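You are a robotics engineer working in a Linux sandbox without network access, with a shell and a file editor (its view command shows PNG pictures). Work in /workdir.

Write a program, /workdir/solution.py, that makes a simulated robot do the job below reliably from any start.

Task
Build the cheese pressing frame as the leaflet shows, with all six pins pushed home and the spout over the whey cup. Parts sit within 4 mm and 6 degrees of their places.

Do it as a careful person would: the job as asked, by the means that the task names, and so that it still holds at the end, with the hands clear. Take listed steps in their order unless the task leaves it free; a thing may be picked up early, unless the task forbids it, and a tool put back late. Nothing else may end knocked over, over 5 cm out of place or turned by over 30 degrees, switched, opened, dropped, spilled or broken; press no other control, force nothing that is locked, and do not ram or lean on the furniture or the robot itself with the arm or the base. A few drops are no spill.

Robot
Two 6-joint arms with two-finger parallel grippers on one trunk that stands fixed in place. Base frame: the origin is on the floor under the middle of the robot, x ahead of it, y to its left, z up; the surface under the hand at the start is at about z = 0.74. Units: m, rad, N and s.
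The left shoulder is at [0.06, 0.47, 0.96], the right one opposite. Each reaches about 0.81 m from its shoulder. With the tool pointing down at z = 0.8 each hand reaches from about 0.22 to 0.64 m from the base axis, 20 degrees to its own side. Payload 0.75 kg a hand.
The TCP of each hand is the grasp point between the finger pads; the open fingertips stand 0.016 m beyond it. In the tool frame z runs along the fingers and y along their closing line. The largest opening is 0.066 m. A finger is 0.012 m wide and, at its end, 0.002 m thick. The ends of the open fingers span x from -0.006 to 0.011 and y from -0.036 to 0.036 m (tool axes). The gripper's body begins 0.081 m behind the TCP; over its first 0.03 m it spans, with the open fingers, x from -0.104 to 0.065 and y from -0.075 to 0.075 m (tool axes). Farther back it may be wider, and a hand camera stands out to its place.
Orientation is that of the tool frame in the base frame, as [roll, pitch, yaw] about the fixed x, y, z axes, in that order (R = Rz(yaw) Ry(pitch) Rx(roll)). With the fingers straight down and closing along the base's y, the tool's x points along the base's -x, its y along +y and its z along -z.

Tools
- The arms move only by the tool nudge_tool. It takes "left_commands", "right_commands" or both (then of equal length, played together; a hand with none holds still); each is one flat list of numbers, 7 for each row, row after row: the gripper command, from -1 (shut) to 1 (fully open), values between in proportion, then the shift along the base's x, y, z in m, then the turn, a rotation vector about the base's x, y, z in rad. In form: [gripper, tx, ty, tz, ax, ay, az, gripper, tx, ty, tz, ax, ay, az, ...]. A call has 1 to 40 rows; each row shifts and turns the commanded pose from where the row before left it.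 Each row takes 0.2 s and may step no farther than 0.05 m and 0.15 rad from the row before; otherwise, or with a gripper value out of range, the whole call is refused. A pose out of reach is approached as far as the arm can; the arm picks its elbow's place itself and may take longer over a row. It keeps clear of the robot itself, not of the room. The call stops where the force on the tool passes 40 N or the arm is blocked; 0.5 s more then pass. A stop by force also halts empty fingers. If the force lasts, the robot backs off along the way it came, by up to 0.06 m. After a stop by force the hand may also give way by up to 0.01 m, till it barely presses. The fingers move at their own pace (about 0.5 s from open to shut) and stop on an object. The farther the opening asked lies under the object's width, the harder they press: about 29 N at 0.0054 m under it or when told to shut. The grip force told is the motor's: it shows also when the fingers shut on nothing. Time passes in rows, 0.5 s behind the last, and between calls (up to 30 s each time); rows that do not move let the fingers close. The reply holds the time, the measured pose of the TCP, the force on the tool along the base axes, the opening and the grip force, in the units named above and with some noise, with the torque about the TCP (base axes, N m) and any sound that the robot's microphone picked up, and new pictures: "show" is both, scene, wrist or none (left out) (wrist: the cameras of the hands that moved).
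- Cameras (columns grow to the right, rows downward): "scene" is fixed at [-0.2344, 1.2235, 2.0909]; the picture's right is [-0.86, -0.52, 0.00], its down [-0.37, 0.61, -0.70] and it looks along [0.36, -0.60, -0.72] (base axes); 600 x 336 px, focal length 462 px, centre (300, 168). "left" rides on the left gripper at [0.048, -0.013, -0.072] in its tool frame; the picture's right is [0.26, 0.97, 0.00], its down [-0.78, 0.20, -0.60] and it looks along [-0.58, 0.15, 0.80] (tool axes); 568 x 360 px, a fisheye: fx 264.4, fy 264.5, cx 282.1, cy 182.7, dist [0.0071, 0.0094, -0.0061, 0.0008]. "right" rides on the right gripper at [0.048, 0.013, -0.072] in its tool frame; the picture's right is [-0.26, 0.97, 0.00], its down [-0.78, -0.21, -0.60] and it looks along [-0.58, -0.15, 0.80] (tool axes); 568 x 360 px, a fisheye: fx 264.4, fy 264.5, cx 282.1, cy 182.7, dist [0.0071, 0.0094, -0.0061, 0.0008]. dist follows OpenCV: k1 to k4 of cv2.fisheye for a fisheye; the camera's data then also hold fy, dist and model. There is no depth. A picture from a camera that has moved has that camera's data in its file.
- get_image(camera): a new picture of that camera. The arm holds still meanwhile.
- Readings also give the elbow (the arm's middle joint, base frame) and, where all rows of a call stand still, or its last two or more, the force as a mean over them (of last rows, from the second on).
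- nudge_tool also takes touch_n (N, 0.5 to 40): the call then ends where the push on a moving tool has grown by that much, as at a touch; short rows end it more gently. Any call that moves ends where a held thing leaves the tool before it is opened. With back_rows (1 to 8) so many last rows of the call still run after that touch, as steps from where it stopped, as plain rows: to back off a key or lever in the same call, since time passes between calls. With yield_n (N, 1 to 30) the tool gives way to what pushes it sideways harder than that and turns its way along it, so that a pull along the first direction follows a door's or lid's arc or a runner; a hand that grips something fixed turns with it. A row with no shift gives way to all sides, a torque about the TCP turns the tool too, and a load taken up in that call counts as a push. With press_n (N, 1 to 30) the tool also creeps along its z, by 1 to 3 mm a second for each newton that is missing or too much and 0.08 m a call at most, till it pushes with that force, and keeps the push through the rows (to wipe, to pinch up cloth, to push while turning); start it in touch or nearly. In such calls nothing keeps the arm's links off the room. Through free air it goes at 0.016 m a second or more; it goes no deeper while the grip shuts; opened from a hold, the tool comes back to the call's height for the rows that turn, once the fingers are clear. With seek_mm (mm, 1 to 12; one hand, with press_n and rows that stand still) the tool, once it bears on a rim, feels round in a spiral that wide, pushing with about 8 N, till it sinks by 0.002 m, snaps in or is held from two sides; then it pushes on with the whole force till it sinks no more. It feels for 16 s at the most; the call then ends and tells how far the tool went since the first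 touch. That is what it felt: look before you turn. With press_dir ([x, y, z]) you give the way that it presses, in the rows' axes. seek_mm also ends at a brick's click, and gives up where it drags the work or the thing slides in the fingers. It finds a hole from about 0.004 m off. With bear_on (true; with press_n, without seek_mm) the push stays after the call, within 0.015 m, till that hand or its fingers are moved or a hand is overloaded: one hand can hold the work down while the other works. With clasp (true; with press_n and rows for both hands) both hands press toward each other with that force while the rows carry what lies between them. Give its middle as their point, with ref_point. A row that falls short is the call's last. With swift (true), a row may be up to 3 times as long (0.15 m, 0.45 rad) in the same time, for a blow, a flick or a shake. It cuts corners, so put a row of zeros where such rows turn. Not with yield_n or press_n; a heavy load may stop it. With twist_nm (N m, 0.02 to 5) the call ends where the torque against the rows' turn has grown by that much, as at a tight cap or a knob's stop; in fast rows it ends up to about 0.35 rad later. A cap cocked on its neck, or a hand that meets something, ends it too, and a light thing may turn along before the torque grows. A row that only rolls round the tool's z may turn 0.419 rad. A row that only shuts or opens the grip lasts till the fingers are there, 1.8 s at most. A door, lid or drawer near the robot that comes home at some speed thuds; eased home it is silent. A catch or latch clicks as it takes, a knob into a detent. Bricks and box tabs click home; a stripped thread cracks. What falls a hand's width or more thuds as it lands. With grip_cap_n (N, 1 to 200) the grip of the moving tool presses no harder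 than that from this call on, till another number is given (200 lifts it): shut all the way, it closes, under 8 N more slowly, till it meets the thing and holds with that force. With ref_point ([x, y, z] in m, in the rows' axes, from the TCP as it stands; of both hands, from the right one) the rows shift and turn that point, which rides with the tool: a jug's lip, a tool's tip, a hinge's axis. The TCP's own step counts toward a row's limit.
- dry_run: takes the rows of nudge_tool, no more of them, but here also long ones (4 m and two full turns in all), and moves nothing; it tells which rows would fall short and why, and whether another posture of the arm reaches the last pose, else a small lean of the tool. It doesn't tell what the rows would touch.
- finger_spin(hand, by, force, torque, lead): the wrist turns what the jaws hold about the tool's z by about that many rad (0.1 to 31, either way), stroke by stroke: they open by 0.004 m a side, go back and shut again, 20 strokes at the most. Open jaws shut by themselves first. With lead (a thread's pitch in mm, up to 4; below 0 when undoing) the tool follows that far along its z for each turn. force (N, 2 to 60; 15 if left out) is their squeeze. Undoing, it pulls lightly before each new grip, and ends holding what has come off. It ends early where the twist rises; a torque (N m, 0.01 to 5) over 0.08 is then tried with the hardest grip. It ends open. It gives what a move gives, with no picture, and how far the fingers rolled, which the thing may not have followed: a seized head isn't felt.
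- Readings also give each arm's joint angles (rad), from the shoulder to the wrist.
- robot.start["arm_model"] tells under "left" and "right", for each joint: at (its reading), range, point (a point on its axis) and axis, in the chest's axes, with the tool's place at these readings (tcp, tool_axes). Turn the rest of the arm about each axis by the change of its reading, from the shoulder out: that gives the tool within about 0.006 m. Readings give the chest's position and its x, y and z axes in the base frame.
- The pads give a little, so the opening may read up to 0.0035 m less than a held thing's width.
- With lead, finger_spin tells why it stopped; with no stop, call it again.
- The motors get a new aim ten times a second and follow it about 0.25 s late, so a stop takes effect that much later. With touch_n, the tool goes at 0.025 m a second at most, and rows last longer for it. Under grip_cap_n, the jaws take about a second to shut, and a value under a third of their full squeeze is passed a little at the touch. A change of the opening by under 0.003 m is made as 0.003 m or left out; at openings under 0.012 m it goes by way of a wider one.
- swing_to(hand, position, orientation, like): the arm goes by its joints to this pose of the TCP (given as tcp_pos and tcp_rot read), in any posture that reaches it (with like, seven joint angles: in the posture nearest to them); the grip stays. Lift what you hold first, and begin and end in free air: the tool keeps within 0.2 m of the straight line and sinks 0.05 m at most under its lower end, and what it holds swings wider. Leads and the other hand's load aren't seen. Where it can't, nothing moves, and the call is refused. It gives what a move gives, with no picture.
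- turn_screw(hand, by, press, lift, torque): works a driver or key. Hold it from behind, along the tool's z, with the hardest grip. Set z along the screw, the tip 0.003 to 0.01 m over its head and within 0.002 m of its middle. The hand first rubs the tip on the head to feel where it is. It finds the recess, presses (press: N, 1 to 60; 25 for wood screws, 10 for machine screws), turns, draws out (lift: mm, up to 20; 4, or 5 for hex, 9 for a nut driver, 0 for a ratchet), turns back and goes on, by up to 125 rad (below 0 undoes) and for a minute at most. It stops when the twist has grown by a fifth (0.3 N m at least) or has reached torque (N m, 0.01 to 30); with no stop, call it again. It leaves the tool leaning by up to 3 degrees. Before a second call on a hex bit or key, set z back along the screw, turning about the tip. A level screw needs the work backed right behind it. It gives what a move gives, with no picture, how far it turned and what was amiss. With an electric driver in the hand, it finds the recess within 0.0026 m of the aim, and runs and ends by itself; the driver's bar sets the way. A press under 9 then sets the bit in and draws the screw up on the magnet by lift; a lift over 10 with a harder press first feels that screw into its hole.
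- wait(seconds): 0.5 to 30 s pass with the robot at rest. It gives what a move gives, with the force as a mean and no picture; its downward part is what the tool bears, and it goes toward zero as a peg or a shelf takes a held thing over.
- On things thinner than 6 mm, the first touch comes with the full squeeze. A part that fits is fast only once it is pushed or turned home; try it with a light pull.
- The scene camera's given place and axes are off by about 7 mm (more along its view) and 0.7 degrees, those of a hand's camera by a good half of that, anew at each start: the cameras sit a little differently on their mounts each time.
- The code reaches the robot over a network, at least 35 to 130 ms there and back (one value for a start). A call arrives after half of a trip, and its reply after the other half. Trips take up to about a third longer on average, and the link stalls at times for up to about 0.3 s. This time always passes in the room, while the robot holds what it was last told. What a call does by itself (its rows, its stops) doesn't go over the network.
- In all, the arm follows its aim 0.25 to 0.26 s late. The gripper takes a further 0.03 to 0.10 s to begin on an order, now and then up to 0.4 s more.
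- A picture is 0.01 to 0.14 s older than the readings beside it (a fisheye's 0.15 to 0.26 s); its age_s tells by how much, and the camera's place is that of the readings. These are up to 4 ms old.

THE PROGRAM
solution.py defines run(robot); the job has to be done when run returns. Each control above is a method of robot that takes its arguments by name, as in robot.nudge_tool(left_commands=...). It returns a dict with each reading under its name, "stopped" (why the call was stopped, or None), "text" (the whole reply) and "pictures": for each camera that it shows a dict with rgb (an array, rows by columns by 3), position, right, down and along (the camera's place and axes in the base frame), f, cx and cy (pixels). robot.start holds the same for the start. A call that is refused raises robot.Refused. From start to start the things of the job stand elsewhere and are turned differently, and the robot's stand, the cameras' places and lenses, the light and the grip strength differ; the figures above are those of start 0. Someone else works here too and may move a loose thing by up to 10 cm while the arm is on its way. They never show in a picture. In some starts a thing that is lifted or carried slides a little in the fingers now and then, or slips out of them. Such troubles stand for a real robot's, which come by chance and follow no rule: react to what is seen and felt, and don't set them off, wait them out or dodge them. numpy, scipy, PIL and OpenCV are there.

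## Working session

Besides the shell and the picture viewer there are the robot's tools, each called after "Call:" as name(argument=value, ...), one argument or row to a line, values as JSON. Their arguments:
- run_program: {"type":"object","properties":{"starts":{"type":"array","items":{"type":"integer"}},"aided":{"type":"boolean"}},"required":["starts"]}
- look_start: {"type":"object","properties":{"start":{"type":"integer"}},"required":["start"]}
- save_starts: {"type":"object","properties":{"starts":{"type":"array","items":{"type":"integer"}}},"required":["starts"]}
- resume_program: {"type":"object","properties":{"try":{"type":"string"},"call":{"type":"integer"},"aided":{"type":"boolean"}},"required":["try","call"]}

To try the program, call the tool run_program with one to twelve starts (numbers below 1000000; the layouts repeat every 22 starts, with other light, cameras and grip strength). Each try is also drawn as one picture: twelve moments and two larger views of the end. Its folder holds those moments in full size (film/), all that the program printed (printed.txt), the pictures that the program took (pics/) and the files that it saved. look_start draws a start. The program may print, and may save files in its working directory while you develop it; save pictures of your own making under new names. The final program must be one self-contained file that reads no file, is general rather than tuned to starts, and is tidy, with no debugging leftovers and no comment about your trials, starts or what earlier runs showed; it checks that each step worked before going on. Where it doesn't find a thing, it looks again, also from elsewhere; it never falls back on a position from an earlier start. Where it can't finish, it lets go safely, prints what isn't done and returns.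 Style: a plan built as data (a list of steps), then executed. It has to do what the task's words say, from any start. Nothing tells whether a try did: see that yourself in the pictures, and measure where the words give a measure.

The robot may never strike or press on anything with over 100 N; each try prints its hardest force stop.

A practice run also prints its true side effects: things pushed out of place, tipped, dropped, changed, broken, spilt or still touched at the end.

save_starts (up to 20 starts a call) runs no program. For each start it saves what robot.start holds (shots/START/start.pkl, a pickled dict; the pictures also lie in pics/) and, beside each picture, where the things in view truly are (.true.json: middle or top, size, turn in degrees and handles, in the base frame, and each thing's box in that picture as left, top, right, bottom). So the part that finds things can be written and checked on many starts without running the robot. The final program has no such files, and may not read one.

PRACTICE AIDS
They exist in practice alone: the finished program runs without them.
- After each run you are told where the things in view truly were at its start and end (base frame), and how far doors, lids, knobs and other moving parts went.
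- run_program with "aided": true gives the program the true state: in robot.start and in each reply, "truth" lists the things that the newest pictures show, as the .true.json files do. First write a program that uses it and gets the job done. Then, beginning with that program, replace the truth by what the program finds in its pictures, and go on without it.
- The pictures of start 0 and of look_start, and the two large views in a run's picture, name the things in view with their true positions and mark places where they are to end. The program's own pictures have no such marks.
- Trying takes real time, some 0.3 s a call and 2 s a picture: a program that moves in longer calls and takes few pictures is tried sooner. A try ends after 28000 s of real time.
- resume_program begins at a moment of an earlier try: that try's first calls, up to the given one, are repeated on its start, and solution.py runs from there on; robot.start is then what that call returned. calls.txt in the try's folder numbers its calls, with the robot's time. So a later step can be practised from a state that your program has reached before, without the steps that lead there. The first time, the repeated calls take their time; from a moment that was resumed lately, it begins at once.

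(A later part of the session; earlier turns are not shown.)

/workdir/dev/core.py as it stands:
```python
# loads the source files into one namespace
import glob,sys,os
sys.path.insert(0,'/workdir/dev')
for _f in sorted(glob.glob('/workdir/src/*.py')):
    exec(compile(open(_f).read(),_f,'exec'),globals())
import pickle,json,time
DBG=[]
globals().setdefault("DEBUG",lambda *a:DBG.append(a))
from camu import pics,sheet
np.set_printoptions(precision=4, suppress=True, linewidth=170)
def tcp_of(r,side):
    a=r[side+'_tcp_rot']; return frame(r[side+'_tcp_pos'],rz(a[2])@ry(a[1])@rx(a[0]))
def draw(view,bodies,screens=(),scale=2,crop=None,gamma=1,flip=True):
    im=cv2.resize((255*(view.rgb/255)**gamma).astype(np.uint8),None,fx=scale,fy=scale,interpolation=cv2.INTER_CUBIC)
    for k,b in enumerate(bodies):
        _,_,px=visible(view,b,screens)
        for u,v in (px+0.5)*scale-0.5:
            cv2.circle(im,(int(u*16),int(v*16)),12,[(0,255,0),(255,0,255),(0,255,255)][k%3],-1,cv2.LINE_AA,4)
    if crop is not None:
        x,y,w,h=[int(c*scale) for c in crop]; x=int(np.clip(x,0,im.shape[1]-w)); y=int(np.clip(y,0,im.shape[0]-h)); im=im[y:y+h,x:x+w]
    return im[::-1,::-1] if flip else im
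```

```bash
cd /workdir && cat src/p_workshop.py src/m_plan.py src/i_grips.py
```

```text
# ---------------------------------------------------------------- working through the plan

class Workshop(Fitter):
    """Chooses the next move toward the plan's first open step, and sorts out what goes wrong on the way."""

    TRIES = 24

    def open_steps(self):
        return [step for step in PLAN if step.name not in self.parts]

    def loose(self):
        return [thing for thing in self.belief.things if not (thing.lost or thing.kind in FIXED or thing in self.parts.values())]

    def neighbours(self, bodies, within):
        """The loose things near some bodies, the nearest first."""
        gaps = {thing: min(body.shape.distance(carry(inverse(body.pose) @ thing.pose, part_skin(thing.kind))).min() for body in bodies)
                for thing in self.loose() if not thing.holder}
        return sorted((thing for thing in gaps if gaps[thing] < within), key=gaps.get)

    def berth_of(self, thing):
        """Where a loose thing is: in the open, or some way into a seat."""
        pose = self.belief.pose(thing)
        for step in self.open_steps():
            if step.kind == thing.kind and self.engaged(thing, step):
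                return replace(self.seat(step), pose=pose, depth=step.mouths[0].depth * MM - self.height(thing, step))
        return Berth(pose)

    def fittings(self, planner, step):
        """The holds that can fit a step's part."""
        return {side: served for side, served in planner.fittings(self.seat(way_in(step))).items() if side == "left" or not step.helped}

    def plan(self, step, without=(), ghosts=()):
        """The best move that brings a part nearer to the step's seat."""
        things = [thing for thing in self.loose() if thing.kind == step.kind and thing not in without]
        things = [thing for thing in things if thing.holder] or [thing for thing in things if self.engaged(thing, step)] or things
        planners = [Planner(self.belief, thing, without, ghosts, self.berth_of(thing)) for thing in things]
        if not planners:
            return NO_MOVE
        fittings = self.fittings(planners[0], step)
        move = min((planner.direct(fittings) for planner in planners), key=cost_of)
        if move.cost > RELAY_COST + 0.8 and not planners[0].berth.mates and any(fittings.values()):
            planner = min(planners, key=Planner.ease)
            move = min(move, planner.relay(fittings), key=cost_of)
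            if move.pick is None:
                move = planner.pass_on(easiest(fittings).side)
        return move

    def clearing(self, thing, without=(), shunned=()):
        """A move that takes a loose thing away from the frame and from some other bodies."""
        centres = [self.parts["base"].pose[:3, 3]] + [carry(body.pose, body.shape.ball[0]) for body in shunned]

        def dislike(places):
            return sum(4 * np.clip(1 - np.linalg.norm((places - centre)[:, :2], axis=1) / 0.24, 0, 1) for centre in centres)

        planner = Planner(self.belief, thing, without, berth=self.berth_of(thing))
        fittings = self.fittings(planner, next(step for step in self.open_steps() if step.kind == thing.kind))
        move = planner.relay(fittings, dislike) if any(fittings.values()) else NO_MOVE
        return move if move.pick else planner.relay(None, dislike)

    def unblocked(self, plan, bodies):
        """The move that a plan gives or, where that is poor, one that clears away a neighbour of these bodies first."""
        move = plan(())
        if move.cost < POOR or any(thing.holder for thing in self.loose()):
            return move
        near = self.neighbours(bodies, 0.07)[:5]
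        for without in [(thing,) for thing in near] + [near] * (len(near) > 1):
            freed = plan(without).cost + len(without) - 1
            for blocker in without:
                if freed + RELAY_COST < move.cost:
                    clearing = self.clearing(blocker, shunned=bodies)
                    move = min(move, replace(clearing, cost=clearing.cost + freed), key=cost_of)
        return move

    def rescue(self, step):
        """A move that saves a loose thing from being shut in by the step's part, if one would be."""
        ghost = Body(SHAPES[step.kind], self.seat(step).pose)
        for thing in self.neighbours([Body(ghost.shape, frame([*ghost.pose[:2, 3], TABLE], ghost.pose[:3, :3]))], 0.13):
            if thing.kind != step.kind:
                later = Planner(self.belief, thing, ghosts=[(side, ghost) for side in SIDES]).ease()
                if later > POOR - RELAY_COST and Planner(self.belief, thing).ease() < later - 1:
                    move = self.clearing(thing)
                    if move.pick:
                        return move
        return None

    def next_move(self, step):
        """The next move toward a step. Before the lever is held up, its hole is cleared and a pin laid ready for the left hand."""
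        move, ghosts = None if any(map(self.belief.held, SIDES)) else self.rescue(step), []
        if move:
            return move
        if step.helped and not self.parts["lever"].holder:
            for thing in self.loose():
                if thing.kind == step.kind and not thing.holder and self.engaged(thing, step):
                    return self.clearing(thing)
            ghosts = [("left", Body(SHAPES["steadying hand"], self.seat(LEVEL).pose))]
        bodies = [Body(thing.shape, thing.pose) for thing in self.loose() if thing.kind == step.kind and not thing.holder]
        return self.unblocked(lambda without: self.plan(step, without, ghosts), bodies + [Body(SHAPES[step.kind], self.seat(step).pose)])

    def advance(self, step):
        """Makes one move toward a step."""
        belief = self.belief
        carried = next((thing for thing in self.loose() if thing.holder), None)
        if not carried:
            for kind in sorted({thing.kind for thing in belief.things if thing.lost}):
                self.find(kind, False)
        if not any(map(belief.held, SIDES)) and all(thing.kind != step.kind for thing in self.loose()):
            self.find(step.kind)
        move = self.next_move(step) if not carried or carried.kind == step.kind else NO_MOVE
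        if carried and not move.pick:
            move = self.clearing(carried)
        lever = self.parts["lever"] if step.helped else None
        if not move.pick:
            if lever and lever.holder:
                self.lower(lever, TIPPED)
            raise Setback(f"there is no way to bring the {step.kind}")
        if lever and not lever.holder and not move.spot:
            return self.hold_up(lever)
        thing, lying = move.thing, not move.thing.holder
        if lying:
            self.take(thing, move.pick)
            if self.drag(thing):
                return None
        berth = self.berth_of(thing)
        if (move.spot or not self.engaged(thing, step)) and (lying or berth.mates):
            self.draw(thing, berth)
        if lying:
            self.watch(thing)
        if move.spot:
            return self.put(thing, move.spot)
        self.fit(thing, way_in(step))
        self.release(thing, step)
        if lever:
            self.test_pivot(lever, step)

    def test_pivot(self, lever, step):
        """Lets go of the lever, which stays level only if the pin has gone through it. If it has not, the step is open again."""
        try:
            self.lower(lever, LEVEL)
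        except Setback:
            del self.parts[step.name]
            if self.engaged(lever, TIPPED):
                self.parts["lever"] = lever
            raise

    def recover(self):
        """Takes stock of what the hands hold. What has shifted in the fingers will be set down and taken anew."""
        for side, hand in self.hands.items():
            thing = self.belief.held(side)
            if thing:
                thing.pose = thing.pose @ max(GRIPS[thing.kind][1], key=lambda turned: np.trace((thing.pose @ turned @ thing.grip.tool)[:3, :3]))
                hand.jaws(0.0)
                if hand.limb.gap < 1 * MM:
                    self.belief.detach(thing, spread(0.05, 1.0))
                    thing.lost = True
                    self.parts = {name: part for name, part in self.parts.items() if part is not thing}
                elif not self.holding(thing):
                    thing.grip = replace(thing.grip, width=hand.limb.gap + 1 * MM, makeshift=True)

    def work(self):
        """Carries out the open steps in their order."""
        tries = collections.Counter()
        while self.open_steps():
            step = self.open_steps()[0]
            tries[step.name] += 1
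            if tries[step.name] > self.TRIES:
                raise Hopeless(f"the {step.name} could not be fitted")
            try:
                self.advance(step)
            except Setback as setback:
                print(f"{step.name}: {setback}")
                self.recover()

    def recheck(self):
        """Looks at each pin once more, from the top down, since work higher up may shake a pin out a little."""
        for step in PLAN[::-1]:
            if step.kind == "pin":
                thing = self.parts[step.name]
                try:
                    self.finish(self.hands[self.nearer(thing.pose[:3, 3])], thing, step, 1 * MM, ((1.6, 4), (2.5, 7), (3.3, 10)))
                except Setback as setback:
                    print(f"{step.name}, at the last check: {setback}")

    def prepare(self):
        self.survey()
        self.parts["base"] = self.belief.of_kind("base")[0]

    def withdraw(self):
        """Sets down what the hands still hold, and takes them clear of the work."""
        for side, hand in self.hands.items():
            thing = self.belief.held(side)
            with contextlib.suppress(Setback):
                spot = thing in self.loose() and Planner(self.belief, thing).relay().spot
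                if spot:
                    self.put(thing, spot)
            with contextlib.suppress(Setback):
                if self.belief.held(side):
                    hand.sink()
            with contextlib.suppress(Setback):
                if self.belief.held(side):
                    self.let_go(thing, np.zeros((6, 6)))
                hand.park()


def run(robot):
    shop = Workshop(robot)
    try:
        shop.prepare()
        shop.work()
        shop.recheck()
    except Hopeless as trouble:
        print(f"Stopped, since {trouble}. Not done: {', '.join(step.name for step in shop.open_steps())}.")
    shop.withdraw()


# ---------------------------------------------------------------- the leaflet's steps

@dataclass
class Mouth:
    """An opening of a mate and the point of the part that goes into it, each in its own frame, and how deep (all in mm)."""
    mate: str
    at: tuple
    tip: tuple
    depth: float


@dataclass
class Step:
    """Fits a kind of part, from then on known by its name, into one or two mouths (the outer one first).

    During a helped step the right hand holds the lever up.
    """
    name: str
    kind: str
    mouths: tuple
    way: tuple = (0, 0, 1)
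    helped: bool = False


def seat_step(kind, *mouths):
    return Step(kind, kind, mouths)


def pin_step(name, *holes, helped=False):
    """Each hole is given by its part and its place on that part's near face."""
    return Step(name, "pin", tuple(Mouth(mate, at, (40, 0, 0), 40 - at[0] + holes[0][1][0]) for mate, at in holes), (-1, 0, 0), helped)


FOOT = (0, 0, 0)
PLAN = [
    seat_step("short post", Mouth("base", (0, -85, 56), FOOT, 36)),
    seat_step("tall post", Mouth("base", (0, 85, 56), FOOT, 36)),
    pin_step("right socket pin", ("base", (-16.5, -85, 42))),
    pin_step("left socket pin", ("base", (-16.5, 85, 42))),
    seat_step("cup", Mouth("base", (-96.7, 0, 9), FOOT, 6)),
    seat_step("dish", Mouth("base", (0, 0, 26), FOOT, 6)),
    seat_step("mould", Mouth("dish", (0, 0, 8.2), FOOT, 4.2)),
    seat_step("follower", Mouth("mould", (0, 0, 59.9), FOOT, 18)),
    seat_step("guide bar", Mouth("tall post", (0, 0, 194.6), (0, 85, 0.2), 79.8), Mouth("short post", (0, 0, 154.8), (0, -85, 0.2), 40)),
    pin_step("right bar pin", ("short post", (-10.6, 0, 142.2))),
    pin_step("left bar pin", ("tall post", (-10.6, 0, 142.2))),
    seat_step("plunger", Mouth("guide bar", (0, 0, 17.6), FOOT, 56.3)),
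    seat_step("lever", Mouth("plunger", (0, -9.7, 118.8), (0, -9.7, 0), 25.5), Mouth("tall post", (0, -10.6, 194.6), (0, 74.4, 0), 10.5)),
    pin_step("pivot pin", ("tall post", (-10.6, 0, 180.6)), helped=True),
    pin_step("plunger pin", ("plunger", (-9.7, 0, 104)), ("lever", (-5.4, 0, 10.8))),
    seat_step("peg", Mouth("lever", (0, -150.2, 20.6), FOOT, 15.2)),
    seat_step("large weight", Mouth("peg", (0, 0, 80.5), FOOT, 61.5)),
    seat_step("middling weight", Mouth("peg", (0, 0, 80.5), FOOT, 45.5)),
    seat_step("small weight", Mouth("peg", (0, 0, 80.5), FOOT, 29.5)),
]

# Without a pin the lever lies tipped. It comes in steeper still, one fork after the other, and is pressed down, turning in the jaws.
# For its pin it is raised till it bears on the tall post alone.
TIPPED = next(step for step in PLAN if step.name == "lever")
STEEP = seat_step("lever", *(replace(mouth, depth=depth) for mouth, depth in zip(TIPPED.mouths, (37, 17.3))))
RAISED, LEVEL = (seat_step("lever", Mouth("plunger", (0, 0, 118.8), (0, 0, 10.8), depth), Mouth("tall post", (0, 0, 194.6), (0, 85, 10.8), 14))
                 for depth in (9.6, 14))


def way_in(step):
    return STEEP if step is TIPPED else step


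def seat_of(step, poses, mates=(), height=0.0, anchor=None):
    """The berth of a step's part, given the poses of the parts before it by name.

    With a height it is that far out of its seat, and with an anchor exactly in line with that mouth.
    """
    rotation = poses[step.mouths[0].mate if len(step.mouths) == 1 else "base"][:3, :3]
    way, ends = np.array(step.way, float), []
    for mouth in step.mouths:
        inside = mouth.depth * MM - height
        ends.append(carry(poses[mouth.mate], np.array(mouth.at) * MM - way * max(inside, 0)) + rotation @ way * max(-inside, 0))
    ends, tips = np.array(ends), np.array([mouth.tip for mouth in step.mouths]) * MM
    if (tips != tips[0]).any():
        rotation = turn(np.cross(unit(rotation @ (tips[1] - tips[0])), unit(ends[1] - ends[0]))) @ rotation
    origins = ends - tips @ rotation.T
    origin = origins[[anchor is None or mouth.tip == anchor.tip for mouth in step.mouths]].mean(0)
    return Berth(frame(origin, rotation), rotation @ way, step.mouths[0].depth * MM, mates)


# ---------------------------------------------------------------- grips

@dataclass(eq=False)
class Grip:
    """A way to hold a part. A makeshift one is only good for setting the part down elsewhere."""
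    tool: np.ndarray        # the tool's pose in the part's frame
    pad: np.ndarray         # where the pads touch, in the tool's frame
    width: float
    cost: float
    makeshift: bool = False


def grips_at(point, closing, down, width, below, tilts, cost=0.0, skew=0, makeshift=False):
    """Grips on a point (mm) with the fingertips reaching so far below it, for tilts about the closing line.

    The tilts are given with their costs; a positive one leans the fingers toward closing x down.
    Each comes twice: with the camera on the leading side and on the trailing side.
    """
    closing, down = np.array(closing, float), np.array(down, float)
    skewing = turn(np.cross(closing, down) * skew * DEG)
    for (tilt, extra), sign in itertools.product(tilts.items(), (1, -1)):
        z = skewing @ turn(closing * tilt * DEG) @ down
        y = skewing @ closing * sign
        sunk = below - (width / 2 + 8) * abs(np.sin(skew * DEG))
        pad = np.array([3.2, 0, 16 - (sunk - 5 * abs(np.sin(tilt * DEG))) / np.cos(tilt * DEG)]) * MM
        rotation = np.column_stack([np.cross(y, z), y, z])
        yield Grip(frame(np.array(point) * MM - rotation @ pad, rotation), pad, width * MM, cost + extra,
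                   makeshift or skew != 0)


def either_way(tilts):
    return {sign * tilt: cost for tilt, cost in tilts.items() for sign in (1, -1)}


LEANS = {0: 0.0, 12: 0.0, 22: 0.05, 30: 0.15, 37: 0.35, 43: 0.7, 50: 1.3}
STRETCHES = {40: 1.2, 44: 1.3, 47: 1.4, 50: 1.5, 54: 1.7}


def stick_grips(heights, width):
    """For the posts and the plunger, which lie on their side and are fitted upright."""
    below, tilts = width / 2 - 2.5, either_way({0: 0.5, 12: 0.3, 22: 0.05, 30: 0.0, 37: 0.2, 43: 0.6})
    for height, cost in heights.items():
        yield from grips_at((0, 0, height), EX, EY, width, below, tilts, cost)
    for skew in (-22, -14, 14, 22):
        yield from grips_at((0, 0, min(heights)), EX, EY, width, below, either_way({0: 0, 20: 0}), abs(skew) / 15, skew)


def beam_grips(places, width, height, makeshift=False):
    below = height / 2 - 2.2
    for y, cost in places.items():
        yield from grips_at((0, y, height / 2), EX, -EZ, width, below, either_way(LEANS), cost, makeshift=makeshift)
        for skew in (-24, -16, -9, 9, 16, 24):
            yield from grips_at((0, y, height / 2), EX, -EZ, width, below, either_way({0: 0, 22: 0}), cost + abs(skew) / 10, skew)


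def lever_grips():
    """Only grips between the forks can fit the lever. Those on its round eye leave the hand free to lean toward its shoulder."""
    yield from beam_grips({38: 0.0, 30: 0.1, 46: 0.1}, 10.8, 20.6)
    yield from beam_grips({-28: 0.1, -50: 0.0, -75: 0.2, -105: 0.6}, 10.8, 20.6, True)
    for closing in rz(np.array([-40, -20, 20]) * DEG)[:, :, 0]:
        yield from grips_at((0, -150.2, 10.3), closing, -EZ, 32, 8.1, either_way({22: 0.1, 37: 0.35, 50: 0.8}), 1.2, makeshift=True)


def wall_grips(angles, radius, z, below):
    for outward in rz(angles * DEG)[:, :, 0]:
        yield from grips_at(radius * outward + z * EZ, outward, -EZ, 3.7, below, either_way(LEANS))


def skewed_grips(angles, radius, z, below, skews):
    """Grips on the near wall of a vessel that stands too far off for any other."""
    for outward, skew in itertools.product(rz(angles * DEG)[:, :, 0], skews):
        yield from grips_at(radius * outward + z * EZ, outward, -EZ, 3.7, below, either_way({43: 0.7, 50: 1.0, 57: 1.4}), abs(skew) / 12, skew)


def round_grips(z, width, below, highest):
    """Grips across a round part. To stretch for a far one, the very fingertips take it higher up."""
    yield from grips_at((0, 0, z), EX, -EZ, width, below, LEANS)
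    yield from grips_at((0, 0, highest), EX, -EZ, width, min(below, 7), STRETCHES)


def pin_grips():
    tilts = either_way({0: 0.5, 12: 0.4, 22: 0.15, 30: 0.0, 37: 0.2})
    yield from grips_at((-13, 0, 0), EY, -EZ, 15.8, 5.8, tilts)
    yield from grips_at((-13, 0, 0), EY, -EZ, 15.8, 3.8, tilts, 0.6)
    for tilt, cost in either_way({0: 0.4, 15: 0.5, 30: 0.8}).items():
        yield from grips_at((-10.8, 0, 5.8), EX, -EZ, 21.6, 1.6 + 4 * abs(np.sin(tilt * DEG)), {tilt: cost}, 0.9, makeshift=True)
        for x in (8, 18):
            yield from grips_at((x, 0, 0), EY, -EZ, 6, 3, {tilt: cost}, x / 20, makeshift=True)


def spins(axis, count):
    return np.array([frame(rotation=rotation) for rotation in turns(axis, np.arange(count) * 2 * np.pi / count)])


# For each part its grips, and the turns that leave it the same.
GRIPS = {kind: (list(grips), symmetries) for kind, (grips, symmetries) in {
    "tall post": (stick_grips({85: 0.0, 102: 0.1}, 25.8), spins(2, 2)),
    "short post": (stick_grips({75: 0.0, 98: 0.2}, 25.8), spins(2, 2)),
    "plunger": (stick_grips({70: 0.3, 84: 0.0, 108: 0.2}, 19.0), spins(2, 2)),
    "guide bar": (beam_grips({0: 0.0, 22: 0.1, -22: 0.1, 45: 0.4, -45: 0.4}, 37.8, 17.6), spins(2, 2)),
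    "lever": (lever_grips(), spins(2, 1)),
    "dish": ([*wall_grips(np.arange(-150, 151, 15), 48.2, 14.5, 5), *skewed_grips(np.arange(-150, 151, 30), 48.2, 12.5, 8, (-16, 16))],
             spins(2, 1)),
    "mould": ([*wall_grips(np.zeros(1), 36.2, 52.5, 7.5), *skewed_grips(np.zeros(1), 36.2, 52.5, 10.5, (-24, -12, 12, 24))], spins(2, 24)),
    "cup": (round_grips(20, 43.4, 10, 24), spins(2, 24)),
    "follower": (round_grips(20, 31.4, 9.5, 23), spins(2, 24)),
    "peg": ([*round_grips(48, 10.4, 12, 62), *grips_at((0, 0, 52), EX, EY, 10.4, 6, {-40: 1.3, -30: 1.4, -18: 1.6, 0: 2})], spins(2, 24)),
    "large weight": (round_grips(8, 54, 5.7, 10), spins(2, 24)),
    "middling weight": (round_grips(8, 44, 5.7, 10), spins(2, 24)),
    "small weight": (round_grips(8, 34, 5.7, 10), spins(2, 24)),
    "pin": (pin_grips(), spins(0, 36)),
}.items()}
MAX_GAP = 66 * MM
```

```bash
cd /workdir && cat src/n_lookout.py src/l_motion.py
```

```text
# ---------------------------------------------------------------- looking round

class Hopeless(Exception):
    """The job cannot be finished."""


class Lookout:
    """Takes pictures and keeps the belief up with them."""

    BASE_GUESSES = [(0.42, 0.1), (0.42, -0.03), (0.42, 0.22), (0.54, 0.1), (0.33, 0.1), (0.5, -0.15), (0.5, 0.3)]
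    SWEEP = {"left": [(0.6, 0.17), (0.64, 0.42), (0.48, 0.56), (0.3, 0.52), (0.4, 0.34), (0.27, 0.17)],
             "right": [(0.58, -0.1), (0.66, -0.33), (0.52, -0.48), (0.3, -0.46), (0.42, -0.27), (0.28, -0.13)]}

    def __init__(self, robot):
        self.robot, self.belief = robot, Belief(robot.start)
        self.hands = {side: Hand(robot, self.belief, side) for side in SIDES}

    def use(self, side):
        """This hand, with the other one out of its way unless that holds something."""
        if not self.belief.held(other_side(side)):
            self.hands[other_side(side)].park()
        return self.hands[side]

    def look(self, side, lax=False, slacks=None, doubted=None):
        """Takes a picture, and returns for each known thing whether it showed (None if it was out of sight).

        A doubted thing has to compete anew with the missing ones for its place.
        """
        belief, limb = self.belief, self.belief.limbs[side]
        shot = Shot(belief, side, self.robot.get_image(camera=side)["pictures"][side])
        if limb.anchors < 3 and limb.gap > 0.9 * MAX_GAP:
            shot.calibrate()
        if limb.anchors < 2:
            bases = belief.of_kind("base")
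            shot.discover(["base"], 0.5)
            limb.anchors += bool(shot.track(bases[0]) if bases else belief.of_kind("base"))
            if limb.anchors < 2:
                return {}
        limb.anchors += 1
        seen = shot.track_all(slacks or {})
        for thing, shown in seen.items():
            sure = thing.fitted or thing.holder or thing.kind == "base" or thing.kind in FIXED and thing.sightings > 2
            if shown is False and not sure and shot.well_placed(thing.pose, thing.shape):
                thing.lost = True
        shot.map_table()
        if doubted:
            doubted.lost = True
        shot.discover(KINDS, *((0.58, 0.7) if lax else ()))
        if doubted and doubted.lost:
            doubted.lost = belief.occupied(doubted.kind, doubted.pose)
        belief.lay_pins()
        return seen

    def inspect(self, side, target, distance, within, tried=None, axis=EZ, **options):
        """Looks at a point, from a new direction if eyes that were tried are listed. Returns what look() does, if it can."""
        hand = self.use(side)
        for joints in viewpoints(self.belief, side, target, distance, within, tried or (), axis):
            try:
                hand.travel(joints)
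            except Setback:
                continue
            if hand.opening < MAX_GAP and not self.belief.held(side):
                hand.jaws(MAX_GAP)
            if tried is not None:
                tried.append(self.belief.camera(side)[:3, 3])
            return self.look(side, **options)
        return {}

    def nearer(self, point):
        """The side whose arm is free and nearer to a point."""
        return min(SIDES, key=lambda side: np.linalg.norm(self.belief.limbs[side].chain.shoulder - point) + bool(self.belief.held(side)))

    def survey(self):
        """Ties each arm to the base plate, and sweeps the table with it."""
        belief = self.belief
        for side in SIDES:
            tried = []
            for guess in self.BASE_GUESSES:
                bases = belief.of_kind("base")
                self.inspect(side, carry(bases[0].pose, [-0.02, 0, 0.02]) if bases else np.array([*guess, TABLE]), 0.36, 25, tried)
                if belief.limbs[side].anchors >= 2:
                    break
            else:
                raise Hopeless("the base plate is not to be seen")
            for place in self.SWEEP[side]:
                self.inspect(side, np.array([*place, TABLE]), 0.34, 22)
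        for _ in range(2):
            belief.table.outline(belief.known())
            self.follow_hints()
            self.confirm()
            for kind in KINDS:
                self.find(kind)
        belief.table.outline(belief.known())
        for pin in belief.of_kind("pin"):
            self.gauge(pin)

    def gauge(self, pin):
        """Looks from both sides at a pin that leans on something, since its height is hard to tell from above."""
        if abs(pin.pose[2, 0]) > 0.07 or pin.pose[2, 3] > TABLE + 10 * MM:
            self.belief.loosen(pin, KINDS["pin"].doubt(4 * MM))
            for sign in (1, -1):
                self.inspect(self.nearer(pin.pose[:3, 3]), pin.pose[:3, 3], 0.17, 20, axis=unit(sign * pin.pose[:3, 1] + 1.2 * EZ))

    def study(self, shape, pose, tried=None, **options):
        """Looks at a shape from above, with the nearer hand."""
        centre = carry(pose, shape.ball[0])
        return self.inspect(self.nearer(centre), centre, 0.2 + shape.ball[1], 25, tried, **options)

    def confirm(self):
        """Looks again at each thing that has seldom shown, and gives it up if it does not show now."""
        for thing in self.belief.things:
            if thing.sightings < 3 and not thing.lost:
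                thing.lost = not self.study(thing.shape, thing.pose).get(thing)

    def follow_hints(self, lax=False):
        """Looks closer at what earlier pictures seemed to show of the missing things."""
        belief, tried = self.belief, []
        for _ in range(10):
            belief.hints = [hint for hint in belief.hints if belief.missing(hint.kind.name) and not belief.occupied(hint.kind.name, hint.pose)]
            if not belief.hints:
                return
            hint = max(belief.hints, key=lambda hint: hint.merit)
            belief.hints.remove(hint)
            self.study(hint.kind.shape, hint.pose, tried, lax=lax)

    def find(self, kind, everywhere=True):
        """Searches for the missing things of a kind: round where they were, among their look-alikes, and all over the table."""
        belief, tried = self.belief, []
        places = [(thing.pose[:2, 3] + shift, None) for shift in ((0, 0), (0.07, 0), (-0.07, 0), (0, 0.08), (0, -0.08))
                  for thing in belief.things if thing.kind == kind and thing.lost]
        for _ in range(2 * everywhere):
            places += [(carry(thing.pose, thing.shape.ball[0])[:2], thing) for thing in belief.known() if self.may_be(thing, kind)]
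            places += [(place + belief.rng.uniform(-0.06, 0.06, 2), None) for side in SIDES for place in self.SWEEP[side]]
        for count, (place, doubted) in enumerate(places):
            if not belief.missing(kind):
                break
            target, lax = np.array([*place, TABLE]), count > 13 and not doubted
            self.inspect(self.nearer(target), target, 0.3, 22, tried, lax=lax, doubted=doubted)
            self.follow_hints(lax)

    @staticmethod
    def may_be(thing, kind):
        """Whether a loose thing looks enough like another kind to have been taken for the wrong one."""
        return KINDS[thing.kind].colour == KINDS[kind].colour and not (thing.kind in (kind, *FIXED) or thing.fitted or thing.holder)


# ---------------------------------------------------------------- moving a hand

class Setback(Exception):
    """Something has not gone as planned. The belief tells where things stand, and the step is planned anew."""


class Hand:
    """Moves one arm to true poses. A joint stands still while its aim is within a band round it, which the rows make up for."""

    STIFFNESS = np.array([50, 240, 220, 55, 40, 10])
    PLAY = np.array([2.6, 5.0, 7.8, 2.2, 3.2, 2.3]) * 1e-3
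    PLAY_BY_REACH = np.array([0, 21, 3, 0, 0, 0]) * 1e-3
    SAG_BY_REACH = np.array([0, 37, 28, 46, 16, 0]) * 1e-3
    RUN_UP = np.array([5, 14, 12]) * 1e-3

    def __init__(self, robot, belief, side):
        self.robot, self.belief, self.side, self.limb = robot, belief, side, belief.limbs[side]
        self.bias, self.play, self.ways, self.opening, self.parked = np.zeros(6), self.PLAY, np.zeros(6), MAX_GAP, False
        self.aim, self.vague = self.band(self.limb.joints)[0], False
        self.wary = False       # after a stop, the next journey is a slow one

    def band(self, joints):
        """The middle and the half width of the aims at which the joints stay where they are."""
        reach = self.limb.chain.jacobian(joints)[2]
        return joints + self.bias + self.SAG_BY_REACH * reach, self.play + self.PLAY_BY_REACH * np.abs(reach)

    def call(self, rows, **options):
        """Sends rows of steps, and takes in the readings."""
        order = 2 * self.opening / MAX_GAP - 1
        commands = [float(value) for row in rows for value in (order, *row)]
        reply = self.robot.nudge_tool(**{self.side + "_commands": commands}, **options)
        self.belief.read(reply)
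        self.parked = False
        if reply["stopped"]:
            self.aim, self.bias = self.limb.joints.copy(), np.zeros(6)
        return reply

    def drive(self, rows, ways=None):
        """Runs rows to their end. Told which way each joint was driven through free air, it checks where they have got to."""
        rows, start, before = rows + [np.zeros(6)], self.limb.joints, self.ways
        self.ways = np.zeros(6)
        for first in range(0, len(rows), 40):
            stopped = self.wary = self.call(rows[first:first + 40])["stopped"]
            if stopped:
                raise Setback(f"the {self.side} arm was stopped: {stopped}")
        if ways is not None:
            self.settle(ways, before, self.limb.joints - start)

    def settle(self, ways, before, change):
        """Finds the bands anew. What stays the same from place to place is an error of the aim itself."""
        middle, play = self.band(self.limb.joints)
        slack, far, self.vague = self.aim - middle, min(np.abs(change).max() / 0.6 + self.vague, 1), False
        error = slack - np.where(ways == 0, np.clip(slack, -play, play), ways * play)
        if np.linalg.norm(self.limb.chain.jacobian(self.limb.joints)[:3] @ error) > (9 + 30 * far) * MM:
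            self.relax()
            self.aim = self.band(self.limb.joints)[0]
            raise Setback(f"the {self.side} arm was held up")
        self.ways = np.where(ways * change > 1e-3, ways, 0)
        widening = 0.06 * (self.ways * before < 0) * (far < 0.17) * np.clip(error * ways, -self.PLAY, self.PLAY)
        bias = self.bias + error - widening * ways
        self.bias, self.play = np.clip(bias * (1 - 0.45 * far), -0.035, 0.035), self.play + widening
        self.aim = self.aim + self.bias - bias

    def rows_to(self, aim):
        step = step_to(self.limb.chain.pose(self.aim), self.limb.chain.pose(aim))
        count = int(max(np.linalg.norm(step[:3]) / 0.048, np.linalg.norm(step[3:]) / 0.145)) + 1
        self.aim = aim
        return [step / count] * count

    def follow(self, path):
        """Runs through rows of joint readings."""
        at, rows, ways = self.limb.joints, [], np.zeros(6)
        for joints in path:
            change = np.where(np.abs(joints - at) > 0.4e-3, joints - at, 0)
            at, ways = at + change, np.where(change == 0, ways, np.sign(change))
            middle, play = self.band(at)
            rows += self.rows_to(middle + ways * play)
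        self.drive(rows, ways)

    def relax(self):
        """Stops pushing."""
        self.drive(self.rows_to(self.band(self.limb.joints)[0]))

    def travel(self, goal, exact=False):
        """Goes to true joint angles by a free route. To be exact, it takes stock shortly before the end."""
        limb, scene = self.limb, Scene(self.belief, self.side)
        corners = scene.route(goal, limb.gap)
        if corners is None and np.minimum(*scene.room(limb.joints + limb.offsets, limb.gap, scene.load())) < 8 * MM:
            self.escape()
            corners = scene.route(goal, limb.gap)
        if corners is None:
            raise Setback(f"the {self.side} arm has no free route")
        path = []
        for start, end in zip(corners, corners[1:]):
            span = np.linalg.norm((end - start) * (0.55, 0.55, 0.45, 0.2, 0.25, 0.2))
            shares = np.linspace(0, 1, int(span / (0.004 if self.wary else 0.026)) + 3)[1:, None]
            shares = 0.5 * shares + 0.25 * (1 - np.cos(np.pi * shares))
            path += [*(start + shares * (end - start)), end]
        path = np.array(path) - limb.offsets
        for leg in np.split(path, [-6] if len(path) > 14 and exact else []):
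            self.follow(leg)

    def travel_to(self, tool):
        self.travel(self.limb.chain.solve(tool)[0], True)

    def check_reach(self, joints):
        if not np.isfinite(self.limb.chain.strain(joints, 0.016)).all():
            raise Setback(f"the {self.side} arm cannot reach")

    def glide(self, goal, stride=6 * MM):
        """Goes straight to a true pose."""
        limb, start = self.limb, self.limb.tool()
        step = step_to(start, goal)
        count = int(max(np.linalg.norm(step[:3]), 0.2 * np.linalg.norm(step[3:])) / stride) + 1
        path = limb.chain.solve(np.array([nudged(start, step * share) for share in np.arange(count + 1) / count]))
        path = limb.joints + path[1:] - path[0]
        self.check_reach(path[count // 2:])
        self.follow([limb.joints + np.clip(path[0] - limb.joints, -0.5e-3, 0.5e-3), *path])

    def escape(self):
        """Gets out of a tight place."""
        goal = Scene(self.belief, self.side).way_out(self.limb.gap)
        if goal is None:
            raise Setback(f"the {self.side} hand has no way out")
        self.glide(goal)

    def pull_in(self):
        """Slides a held part over the table toward the shoulder, as far as there is room. Returns whether there was any."""
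        limb, scene, tool = self.limb, Scene(self.belief, self.side), self.limb.tool()
        inward = unit((limb.chain.shoulder - tool[:3, 3]) * (1, 1, 0))
        shifts = (rz(np.array([0, 20, -20, 40, -40]) * DEG) @ inward)[:, None] * np.arange(8, 90, 8)[:, None] * MM
        strain, joints = strains(limb, np.array([[shifted(tool, shift) for shift in lane] for lane in shifts]))
        room = scene.room(joints.reshape(-1, 6), limb.gap, scene.load())[1].reshape(strain.shape)
        gain = np.logical_and.accumulate(np.isfinite(strain) & (joints[..., 4] > 0.22) & (room > 3 * MM), 1) * (shifts @ inward)
        if gain.max() > 10 * MM:
            self.glide(shifted(tool, shifts.reshape(-1, 3)[gain.argmax()]), 2 * MM)
        return gain.max() > 10 * MM

    def sink(self):
        """Goes straight down for as long as there is room."""
        scene, poses = Scene(self.belief, self.side), [shifted(self.limb.tool(), -drop * EZ) for drop in np.arange(0, 0.5, 3 * MM)]
        room = np.minimum(*scene.room(self.limb.chain.solve(poses), self.limb.gap, scene.load()))
        self.glide(poses[np.argmax(room < 0)])

    def back_off(self, distance):
        """Draws the hand back along its fingers if it can, and else by another way."""
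        try:
            self.glide(backed(self.limb.tool(), distance))
        except Setback:
            self.escape()

    def run_up(self, goal, natural):
        """A shift much like the natural one, from which each large joint has some way to go to the goal, and one way only."""
        chain = self.limb.chain
        start, end = chain.solve(np.array([shifted(goal, natural), goal]))
        leads = np.array(list(itertools.product(*[[lead] if abs(lead) > least else [least, -least]
                                                  for lead, least in zip(start - end, self.RUN_UP)], [0], [0], [0])))
        shifts = chain.links(end + leads)[2] - chain.links(end)[2]
        return shifts[np.argmin(np.linalg.norm(shifts - natural, axis=1) - 0.9 * shifts @ unit(natural))]

    def steer(self, goal, point, way, free=True):
        """Brings a point of the hand to where it is at a goal pose, finely across the way. A plain shift does this best."""
        limb, tool = self.limb, self.limb.tool()
        tolerance = spread(np.array([0.3, 0.3, 0.9]) * MM, 2 * DEG, np.column_stack([*across(way), way]))
        scale = np.linalg.cholesky(np.linalg.inv(tolerance)).T @ leverage(tool[:3, 3], point)
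        miss, effects = scale @ step_to(tool, goal), scale @ limb.chain.jacobian(limb.joints + limb.offsets)
        middle, play = self.band(limb.joints)
        rates, slack = np.linalg.inv(limb.chain.jacobian(self.aim))[:, :3], self.aim - middle
        shift = self.miss(goal, point)
        for wide in np.array([5, 2, 0.7, 0.25]) * MM:
            shifts = np.vstack([shift, self.belief.rng.normal(shift, wide, (400, 3))])
            slacks = slack + shifts @ rates.T
            kept = np.clip(slacks, -play, play)
            doubts = 0.12 * np.abs(kept - np.clip(slack, -play, play)) * np.linalg.norm(effects, axis=0)
            best = np.argmin(((miss - (slacks - kept) @ effects.T) ** 2 + doubts ** 2).sum(1))
            shift, change = shifts[best], (slacks - kept)[best]
        self.aim = limb.chain.near(shifted(limb.chain.pose(self.aim), shift), self.aim)
        count = int(np.linalg.norm(shift) / (4.5 * MM)) + 1
        self.drive([np.append(shift / count, np.zeros(3))] * count, np.sign(change) * (np.abs(change) > 0.7e-3) if free else None)

    def miss(self, goal, point):
        """The shift that a point of the hand still has to make."""
        return point - carry(self.limb.tool() @ inverse(goal), point)

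    def close_in(self, goal, point, way, shares, tolerance):
        """Steers to a goal pose by shares of what is left, and on until it is met closely enough across the way."""
        for share in shares:
            rest = (share - 1) * self.miss(goal, point)
            self.steer(shifted(goal, rest), point + rest, way)
        for slack in (1, 1.15, 1.4, 1.8):
            miss = self.miss(goal, point)
            if np.linalg.norm(np.cross(miss, way)) < slack * tolerance and abs(miss @ way) < 2.5 * MM:
                return
            self.steer(goal, point, way)

    def push(self, goal, force):
        """Heads for a true pose in touch with something. Each joint is aimed beyond it by as much as the force will bend it."""
        limb = self.limb
        start, end, beyond = limb.chain.solve(np.array([limb.tool(), goal, shifted(goal, force * MM)]))
        self.check_reach(limb.joints + end - start)
        ways = np.clip((beyond - start) / 1e-3, -1, 1)
        here, there = (middle + ways * play for middle, play in map(self.band, (limb.joints, limb.joints + end - start)))
        taking_up = self.rows_to(np.where(ways * (here - self.aim) > 0, here, self.aim))
        lean = force @ limb.chain.jacobian(end)[:3] / self.STIFFNESS
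        self.drive(taking_up + [row / 2 for row in self.rows_to(there + lean) * 2])

    def slide(self, line, way, goal, most, level, wiggle=0.0):
        """Pushes down a line to a height, as hard as that takes, up to the most. Returns the height reached.

        The line gives the tool's pose and its leading point for a height. The arm is softer on a level line, so the stages
        are shorter there. Where it sticks on the way, the hand tries a wiggle to each side.
        """
        give = ((way @ self.limb.chain.jacobian(self.limb.joints)[:3]) ** 2 / self.STIFFNESS).sum()
        asides = [sign * wiggle * axis for axis in across(way) for sign in (1, -1)]
        height, force, easy, aside, untried = -self.miss(*line(0)) @ way, 0.4, True, np.zeros(3), 4
        for _ in range(36):
            stage = height - np.clip((height + 1 * MM) * easy, 1.5 * MM, (8 if level else 16) * MM)
            stage = goal if stage < goal + 2 * MM * easy else stage
            if stage < 0:
                force = max(force, min(most, 3 if level else 1.5))
            self.push(shifted(line(stage)[0], aside), -force * way)
            before, height = height, -self.miss(*line(0)) @ way
            stuck = height > before - 0.7 * MM
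            easy, untried = not stuck and height < stage + 2.5 * MM, untried if stuck else 4
            if stage == goal and height < goal + 2.5 * MM:
                break
            if stuck and wiggle and untried and force > 0.4 * most and height > 4.5 * MM:
                asides, aside, untried = asides[1:] + asides[:1], asides[0], untried - 1
            elif stuck and force >= most:
                break
            else:
                force = np.clip(1.6 * force + 1 if stuck else force + (height - stage) / give, 0.4, most)
        return height

    def dip(self, line, way, goal):
        """Feels its way down a line to a height, and stops at the first sign of being held up."""
        height = stage = -self.miss(*line(0)) @ way
        while height > goal and height < stage + 3.5 * MM:
            stage -= 2.5 * MM
            self.steer(*line(stage), way, False)
            height = -self.miss(*line(0)) @ way

    def seek(self, direction, force):
        """Feels round for an opening, and pushes into it."""
        reply = self.call([np.zeros(6)] * 3, press_n=force, seek_mm=4, press_dir=[float(value) for value in direction])
        if not reply["stopped"]:
            chain, (middle, play) = self.limb.chain, self.band(self.limb.joints)
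            effects = direction @ chain.jacobian(self.limb.joints)[:3]
            depth = np.abs(effects) @ play + force * effects ** 2 @ (1 / self.STIFFNESS)
            self.aim, self.vague = chain.near(shifted(chain.pose(middle), depth * direction), self.aim), True

    def jaws(self, opening, **options):
        self.opening = opening
        self.call([np.zeros(6)] * 3, **options)

    def park(self):
        if not self.parked:
            self.travel(self.limb.chain.solve(frame([0.28, -0.5 * self.limb.chain.sign, 1.02], DOWN))[0])
            self.parked = True
```

```bash
cd /workdir && cat dev/ed.py dev/tr.sh dev/lg.py dev/build.py dev/tail.py
```

```text
def sub(path, *pairs):
    s=open('/workdir/'+path).read()
    for a,b in zip(pairs[::2],pairs[1::2]):
        assert s.count(a)==1,(path,s.count(a),a[:60])
        s=s.replace(a,b)
    open('/workdir/'+path,'w').write(s)
# tr.sh RUN [from] [to] : compact trace
awk -v a=${2:-0} -v b=${3:-99999} '$1>=a && $1<=b' /workdir/runs/$1*/trace.txt | grep -v -E "^[0-9]+ +(jaws [1-9]|bring $|fit $|enter $|poke $|/bring -> )" | sed -E 's/ -> None//; s/ +/ /g; s/\[ /[/g; s/ \]/]/g' | cut -c1-170
from core import *
import glob,zlib,types
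os.chdir('/workdir')
def log(r): return pickle.load(open(glob.glob(f'runs/{r}*/log.pkl')[0],'rb'))['log']
def pic(L,c):
    p=dict(next(e for e in L if e['kind']=='get_image' and e['call']==c)['pic']); p['rgb']=cv2.imdecode(p['rgb'],1); return p
def snap(L,c): return next(e for e in L if e['kind']=='snap' and e['call']==c)
def overlay(L,c,scale=1,crop=None,lines=True,focus=None,size=(240,180),gamma=0.85):
    s=snap(L,c); v=View(pic(L,c)); v.pose=s['camera']
    B=[Body(SHAPES[k],p) for k,p,r,h in s['things']]; H=[Body(finger_shape(g),t) for t,g in s['tools'].values()]
    if focus is not None:
        k,p,*_=next((t for t in s['things'] if t[3]),None) if focus[0]=='held' else min((t for t in s['things'] if t[0]==focus[0]),key=lambda t:np.linalg.norm(t[1][:3,3]-v.pose[:3,3]))
        px=v.project(carry(p,np.array(focus[1])*MM)); crop=(px[0]-size[0]/2,px[1]-size[1]/2,*size)
    return np.ascontiguousarray(draw(v,B+H if lines else [],B+H,scale=scale,crop=crop,gamma=gamma))
def belief_at(L,c):
    g={}; exec(open('dev/tail.py').read().split('def brief')[0],globals())
    st=dict(L[0]['start']); st['pictures']={s:dict(rgb=np.zeros((8,8,3)),f=1,cx=0,cy=0,position=[0,0,0],right=EX,down=EY,along=EZ) for s in SIDES}
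    shop=Workshop(types.SimpleNamespace(start=st)); unpack(shop,snap(L,c)['before'] if not isinstance(c,bytes) else c); return shop
if __name__=='__main__':
    # lg.py RUN calls... [s=scale] [raw] [f=kind:x,y,z] [w=W,H]
    L=log(sys.argv[1]); o=dict(a.split('=') for a in sys.argv[2:] if '=' in a); C=[int(a) for a in sys.argv[2:] if a.isdigit()]
    f=o.get('f'); f=f and (f.split(':')[0].replace('_',' '),eval(f.split(':')[1]) if ':' in f else (0,0,0))
    ims=[overlay(L,c,float(o.get('s',2 if f else 1)),lines=l,focus=f,size=eval(o.get('w','240,180'))) for l in ((False,) if 'raw' in sys.argv else (False,True) if 'both' in sys.argv else (True,)) for c in C]
    sheet(ims,'v/a.png',int(o.get('c',min(len(ims),len(C) if 'both' in sys.argv and len(C)>1 else 3 if f else 2))),C*2)
def shop_at(r,c):
    d=pickle.load(open(glob.glob(f'runs/{r}*/log.pkl')[0],'rb')); return belief_at(d['log'],d['ck'][c])
# usage: build.py final | build.py [until=NAME] [resume=RUN:CALL]
import sys,glob,pickle,base64,os
os.chdir('/workdir')
src=''.join(open(f).read() for f in sorted(glob.glob('src/*.py')))
o=dict(a.split('=') for a in sys.argv[1:] if '=' in a)
if 'final' not in sys.argv:
    blob=start=None
    if 'resume' in o:
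        r,c=o['resume'].split(':'); d=pickle.load(open(glob.glob(f'runs/{r}*/log.pkl')[0],'rb')); blob=base64.b64encode(d['ck'][int(c)]).decode()
        start={k:(v if not hasattr(v,'tolist') else v.tolist()) for k,v in d['log'][0]['start'].items() if k.startswith(('left_','right_','chest'))}
    src+=f"\nRESUME={blob!r}\nSTART={start!r}\nUNTIL={o.get('until')!r}\nKEEP_LOOKS={o.get('keep','1')=='1'}\n"+open('dev/tail.py').read()
    if 'extra' in o: src+=open(o['extra']).read()
open('solution.py','w').write(src); compile(src,'solution.py','exec')


# ======== development wrapper
import pickle, time, zlib, base64, traceback, io, copy
np.set_printoptions(precision=1, suppress=True, linewidth=200)
LOG = []; CK = {}; STATE = dict(calls=0, depth=0, rt=0.0, pics=0)
def say(*a): LOG.append(dict(kind='say', call=STATE['calls'], text=' ' * STATE['depth'] + ' '.join(map(str, a))))
class Spy:
    def __init__(s, robot): s.robot = robot; s.start = robot.start; s.Refused = robot.Refused
    def __getattr__(s, name):
        f = getattr(s.robot, name)
        def g(**kw):
            t = time.time(); r = f(**kw); STATE['rt'] += time.time() - t; STATE['calls'] += 1
            e = dict(kind=name, rt=time.time() - t, call=STATE['calls'], kw=kw, r={k: v for k, v in r.items() if k not in ('pictures',) and (k != 'text' or r.get('stopped') or len(kw) > 1)})
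            if name == 'get_image':
                p = dict(r['pictures'][kw['camera']]); p['rgb'] = cv2.imencode('.png', np.ascontiguousarray(p['rgb']))[1]; e['pic'] = p; STATE['pics'] += 1
            LOG.append(e); return r
        return g
def pack(shop):
    b = shop.belief
    d = dict(cov=b.cov, limbs={s: {k: v for k, v in vars(l).items() if k != 'chain'} for s, l in b.limbs.items()},
             things=[{**vars(t), 'grip': t.grip and vars(t.grip), 'misses': ()} for t in b.things], seen=np.packbits(b.table.seen), bare=np.packbits(b.table.bare),
             hands={s: {k: v for k, v in vars(h).items() if k not in ('robot', 'belief', 'limb')} for s, h in shop.hands.items()},
             parts={k: b.things.index(t) for k, t in shop.parts.items()}, calls=STATE['calls'], fresh=1, top=b.table.top, beyond=b.table.beyond and b.table.beyond[0].pose)
    return zlib.compress(pickle.dumps(d))
def unpack(shop, blob):
    d = pickle.loads(zlib.decompress(blob)); b = shop.belief; b.cov = d['cov']
    for s in SIDES: vars(b.limbs[s]).update(d['limbs'][s]); vars(shop.hands[s]).update({k: v for k, v in d['hands'][s].items() if k != 'play' or d.get('fresh')})
    b.things = []
    for t in d['things']:
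        x = Thing(t['kind'], t['pose'], t['slot']); vars(x).update(t); x.grip = t['grip'] and Grip(**t['grip']); b.things.append(x)
    for k in ('seen', 'bare'): setattr(b.table, k, np.unpackbits(d[k])[:b.table.seen.size].reshape(b.table.seen.shape).astype(bool))
    if b.of_kind('base'): b.table.place_fixtures(b.of_kind('base')[0].pose[:3, 3]); b.table.outline(b.known()); b.table.top, b.table.beyond = (d['top'], [Body(SHAPES['neighbour'], d['beyond'])]) if d.get('top') is not None else (b.table.top, b.table.beyond)
    shop.parts = {k: b.things[i] for k, i in d['parts'].items()}; STATE['calls'] = d['calls']
def brief(x):
    if isinstance(x, Hand): return x.side
    if isinstance(x, (Thing, Step)): return x.kind
    if isinstance(x, Mouth): return '@' + x.mate
    if isinstance(x, Hold): return f'{x.side} c{x.cost:.1f}+{x.grip.cost:.1f} w{x.grip.width*1e3:.0f} gap{x.gap*1e3:.0f} z{np.round(x.grip.tool[:3,2]*100).astype(int)} x{np.round(x.grip.tool[:3,0]*100).astype(int)} at{np.round(x.grip.tool[:3,3]*1e3).astype(int)}' + ' MK' * x.grip.makeshift
    if isinstance(x, Berth): return str(x.pose[:3, 3] * 100)
    if isinstance(x, Move): return 'NO MOVE' if x.pick is None else f'move {x.thing.kind} {x.cost:.1f}' + (' via ' + brief(x.spot) if x.spot else '')
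    if isinstance(x, dict): return ' '.join(t.kind.replace(' ', '')[:6] + '-' * (not v) for t, v in x.items() if v is not None)
    if isinstance(x, (float, np.floating)): return f'{x*1e3:.1f}m' if abs(x) < 0.1 else f'{x:.2f}'
    if isinstance(x, np.ndarray): return str(x * 100) if x.shape == (3,) else ''
    if isinstance(x, (list, tuple)): return '(' + ' '.join(map(brief, x)) + ')' if isinstance(x, tuple) else ''
    return str(x)
def traced(cls, name, extra=None, pre=False):
    f = getattr(cls, name)
    def g(self, *a, **k):
        head = name + ' ' + ' '.join(map(brief, a if name in ('take', 'put', 'next_move', 'jaws') else a[2:3] if name == 'slide' else ()))
        if pre: say(head); head = '/' + name
        STATE['depth'] += 1
        try: r = f(self, *a, **k)
        except Exception as e:
            STATE['depth'] -= 1; say(head, '!!', repr(e)[:150]); raise
        STATE['depth'] -= 1
        if pre is None and STATE['depth'] > 1: return r
        if not pre or r is not None or extra: say(head, '->', brief(r), extra(self, *a) if extra else '')
        return r
    setattr(cls, name, g)
_look = Lookout.look
def look(self, side, *a, **k):
    b = self.belief; n = [t for t in b.things if not t.lost]; before = pack(self) if KEEP_LOOKS else None; held = b.held(side); h0 = held and held.pose; t0 = b.limbs[side].tool()
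    r = _look(self, side, *a, **k)
    LOG.append(dict(kind='snap', call=STATE['calls'], side=side, before=before, camera=b.camera(side), tools={s: (l.tool(), l.gap) for s, l in b.limbs.items()},
                    things=[(t.kind, b.pose(t), r.get(t), t.holder) for t in b.things if not t.lost]))
    say('look', side[0], sum(v is True for v in r.values()), *['-' + t.kind for t, v in r.items() if v is False], *([f'held:{r.get(held)}'] if held else []), *['NEW ' + t.kind for t in b.things if not t.lost and t not in n], *['LOST ' + t.kind for t in n if t.lost],
        'dtool', step_to(t0, b.limbs[side].tool())[:3] * 1e3, *(['dheld', step_to(h0, held.pose) * [1e3, 1e3, 1e3, 57, 57, 57]] if held else []))
    return r
Lookout.look = look
_drive = Hand.drive
def drive(self, rows, ways=None):
    e = dict(kind='drive', side=self.side, q0=self.limb.joints.copy(), centre0=self.bias.copy(), aim=self.aim.copy(), n=len(rows), ways=ways)
    _drive(self, rows, ways); e.update(q1=self.limb.joints.copy(), centre1=self.bias + e['aim'] - self.aim, bias=self.bias.copy(), call=STATE['calls']); LOG.append(e)
Hand.drive = drive
def lastF(s):
    r = next(e for e in LOG[::-1] if e['kind'] == 'nudge_tool')['r']; return f"F{np.array(r[s + '_wrist_force'])}"
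def err(self, goal, point=None, *a):
    t = self.limb.tool(); point = goal[:3, 3] if not isinstance(point, np.ndarray) else point
    return f"err{leverage(goal[:3, 3], point) @ step_to(goal, t) * [1e3, 1e3, 1e3, 57, 57, 57]}"
def seated(self, thing, step, *a):
    if thing.holder: return ''
    st = self.seat(step); c = thing.shape.ball[0]; d = step_to(st.pose, thing.pose)
    return f"off{(carry(thing.pose, c) - carry(st.pose, c)) * 1e3} rot{d[3:] * 57} h{self.height(thing, step) * 1e3:.1f}"
for _n in ('take', 'put', 'bring', 'survey', 'enter'): traced(Workshop, _n, pre=True)
traced(Workshop, 'review', lambda s, h, t, st, *a: seated(s, t, st))
for _n in ('fit',): traced(Workshop, _n, pre=True)
for _n in ('next_move',): traced(Workshop, _n)
traced(Workshop, 'steady', pre=True); traced(Workshop, 'hold_up', pre=True); traced(Workshop, 'lower', pre=True); traced(Hand, 'slide'); traced(Workshop, 'poke', pre=True)
traced(Hand, 'push', lambda s, g, f: f'{np.linalg.norm(f):.1f}N ' + err(s, g))
traced(Hand, 'jaws', lambda s, *a: f'{s.limb.gap*1e3:.1f}')
for _n in ('steer', 'glide', 'travel_to'): traced(Hand, _n, err)
traced(Hand, 'escape', pre=True); traced(Hand, 'dip', pre=True)
traced(Hand, 'seek', lambda s, *a: ' '.join(l[:90] for l in LOG[-1]['r']['text'].split('\n') if 'touch' in l or 'stopped' in l))
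_advance = Workshop.advance
class Until(Exception): pass
def advance(self, step):
    if UNTIL in self.parts: raise Until
    CK[STATE['calls']] = pack(self); say('==== STEP', step.name, 'call', STATE['calls']); STEPLOG.append(f"{step.name.replace(' ', '')[:9]}@{STATE['calls']}")
    try: _advance(self, step); STATE['noway'] = 0
    except Setback as e:
        say('SETBACK', e); STATE['noway'] = STATE.get('noway', 0) + 1 if 'no way' in str(e) else 0
        if STATE['noway'] >= 2: print(step.name, e); raise Until
        raise
Workshop.advance = advance; STEPLOG = []
def run(robot):
    t0 = time.time(); spy = Spy(robot)
    if RESUME:
        pictures = dict(robot.start.get('pictures') or {})
        for s in SIDES: pictures[s] = dict(rgb=np.zeros((8, 8, 3)), f=1, cx=0, cy=0, position=[0, 0, 0], right=EX, down=EY, along=EZ)
        spy.start = {**START, 'pictures': pictures}
    LOG.append(dict(kind='start', start={k: v for k, v in spy.start.items() if k != 'pictures'}))
    shop = Workshop(spy)
    try:
        if RESUME: unpack(shop, base64.b64decode(RESUME))
        else: shop.prepare()
        try: shop.work(); CK[STATE['calls']] = pack(shop); say('==== RECHECK'); STEPLOG.append(f"recheck@{STATE['calls']}"); shop.recheck()
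        except Hopeless as e: print('HOPELESS', e)
        CK[STATE['calls']] = pack(shop); shop.withdraw()
    except Until: pass
    except Exception:
        print(traceback.format_exc()[-500:])
    CK[STATE['calls']] = pack(shop)
    print(f"calls {STATE['calls']} pics {STATE['pics']} real {time.time() - t0:.0f} s, in calls {STATE['rt']:.0f} s; {' '.join(STEPLOG)}")
    pickle.dump(dict(log=LOG, ck=CK), open('log.pkl', 'wb'))
    open('trace.txt', 'w').write(''.join(f"{e['call']} {e['text']}\n" for e in LOG if e['kind'] == 'say'))
Workshop.TRIES = 14
```

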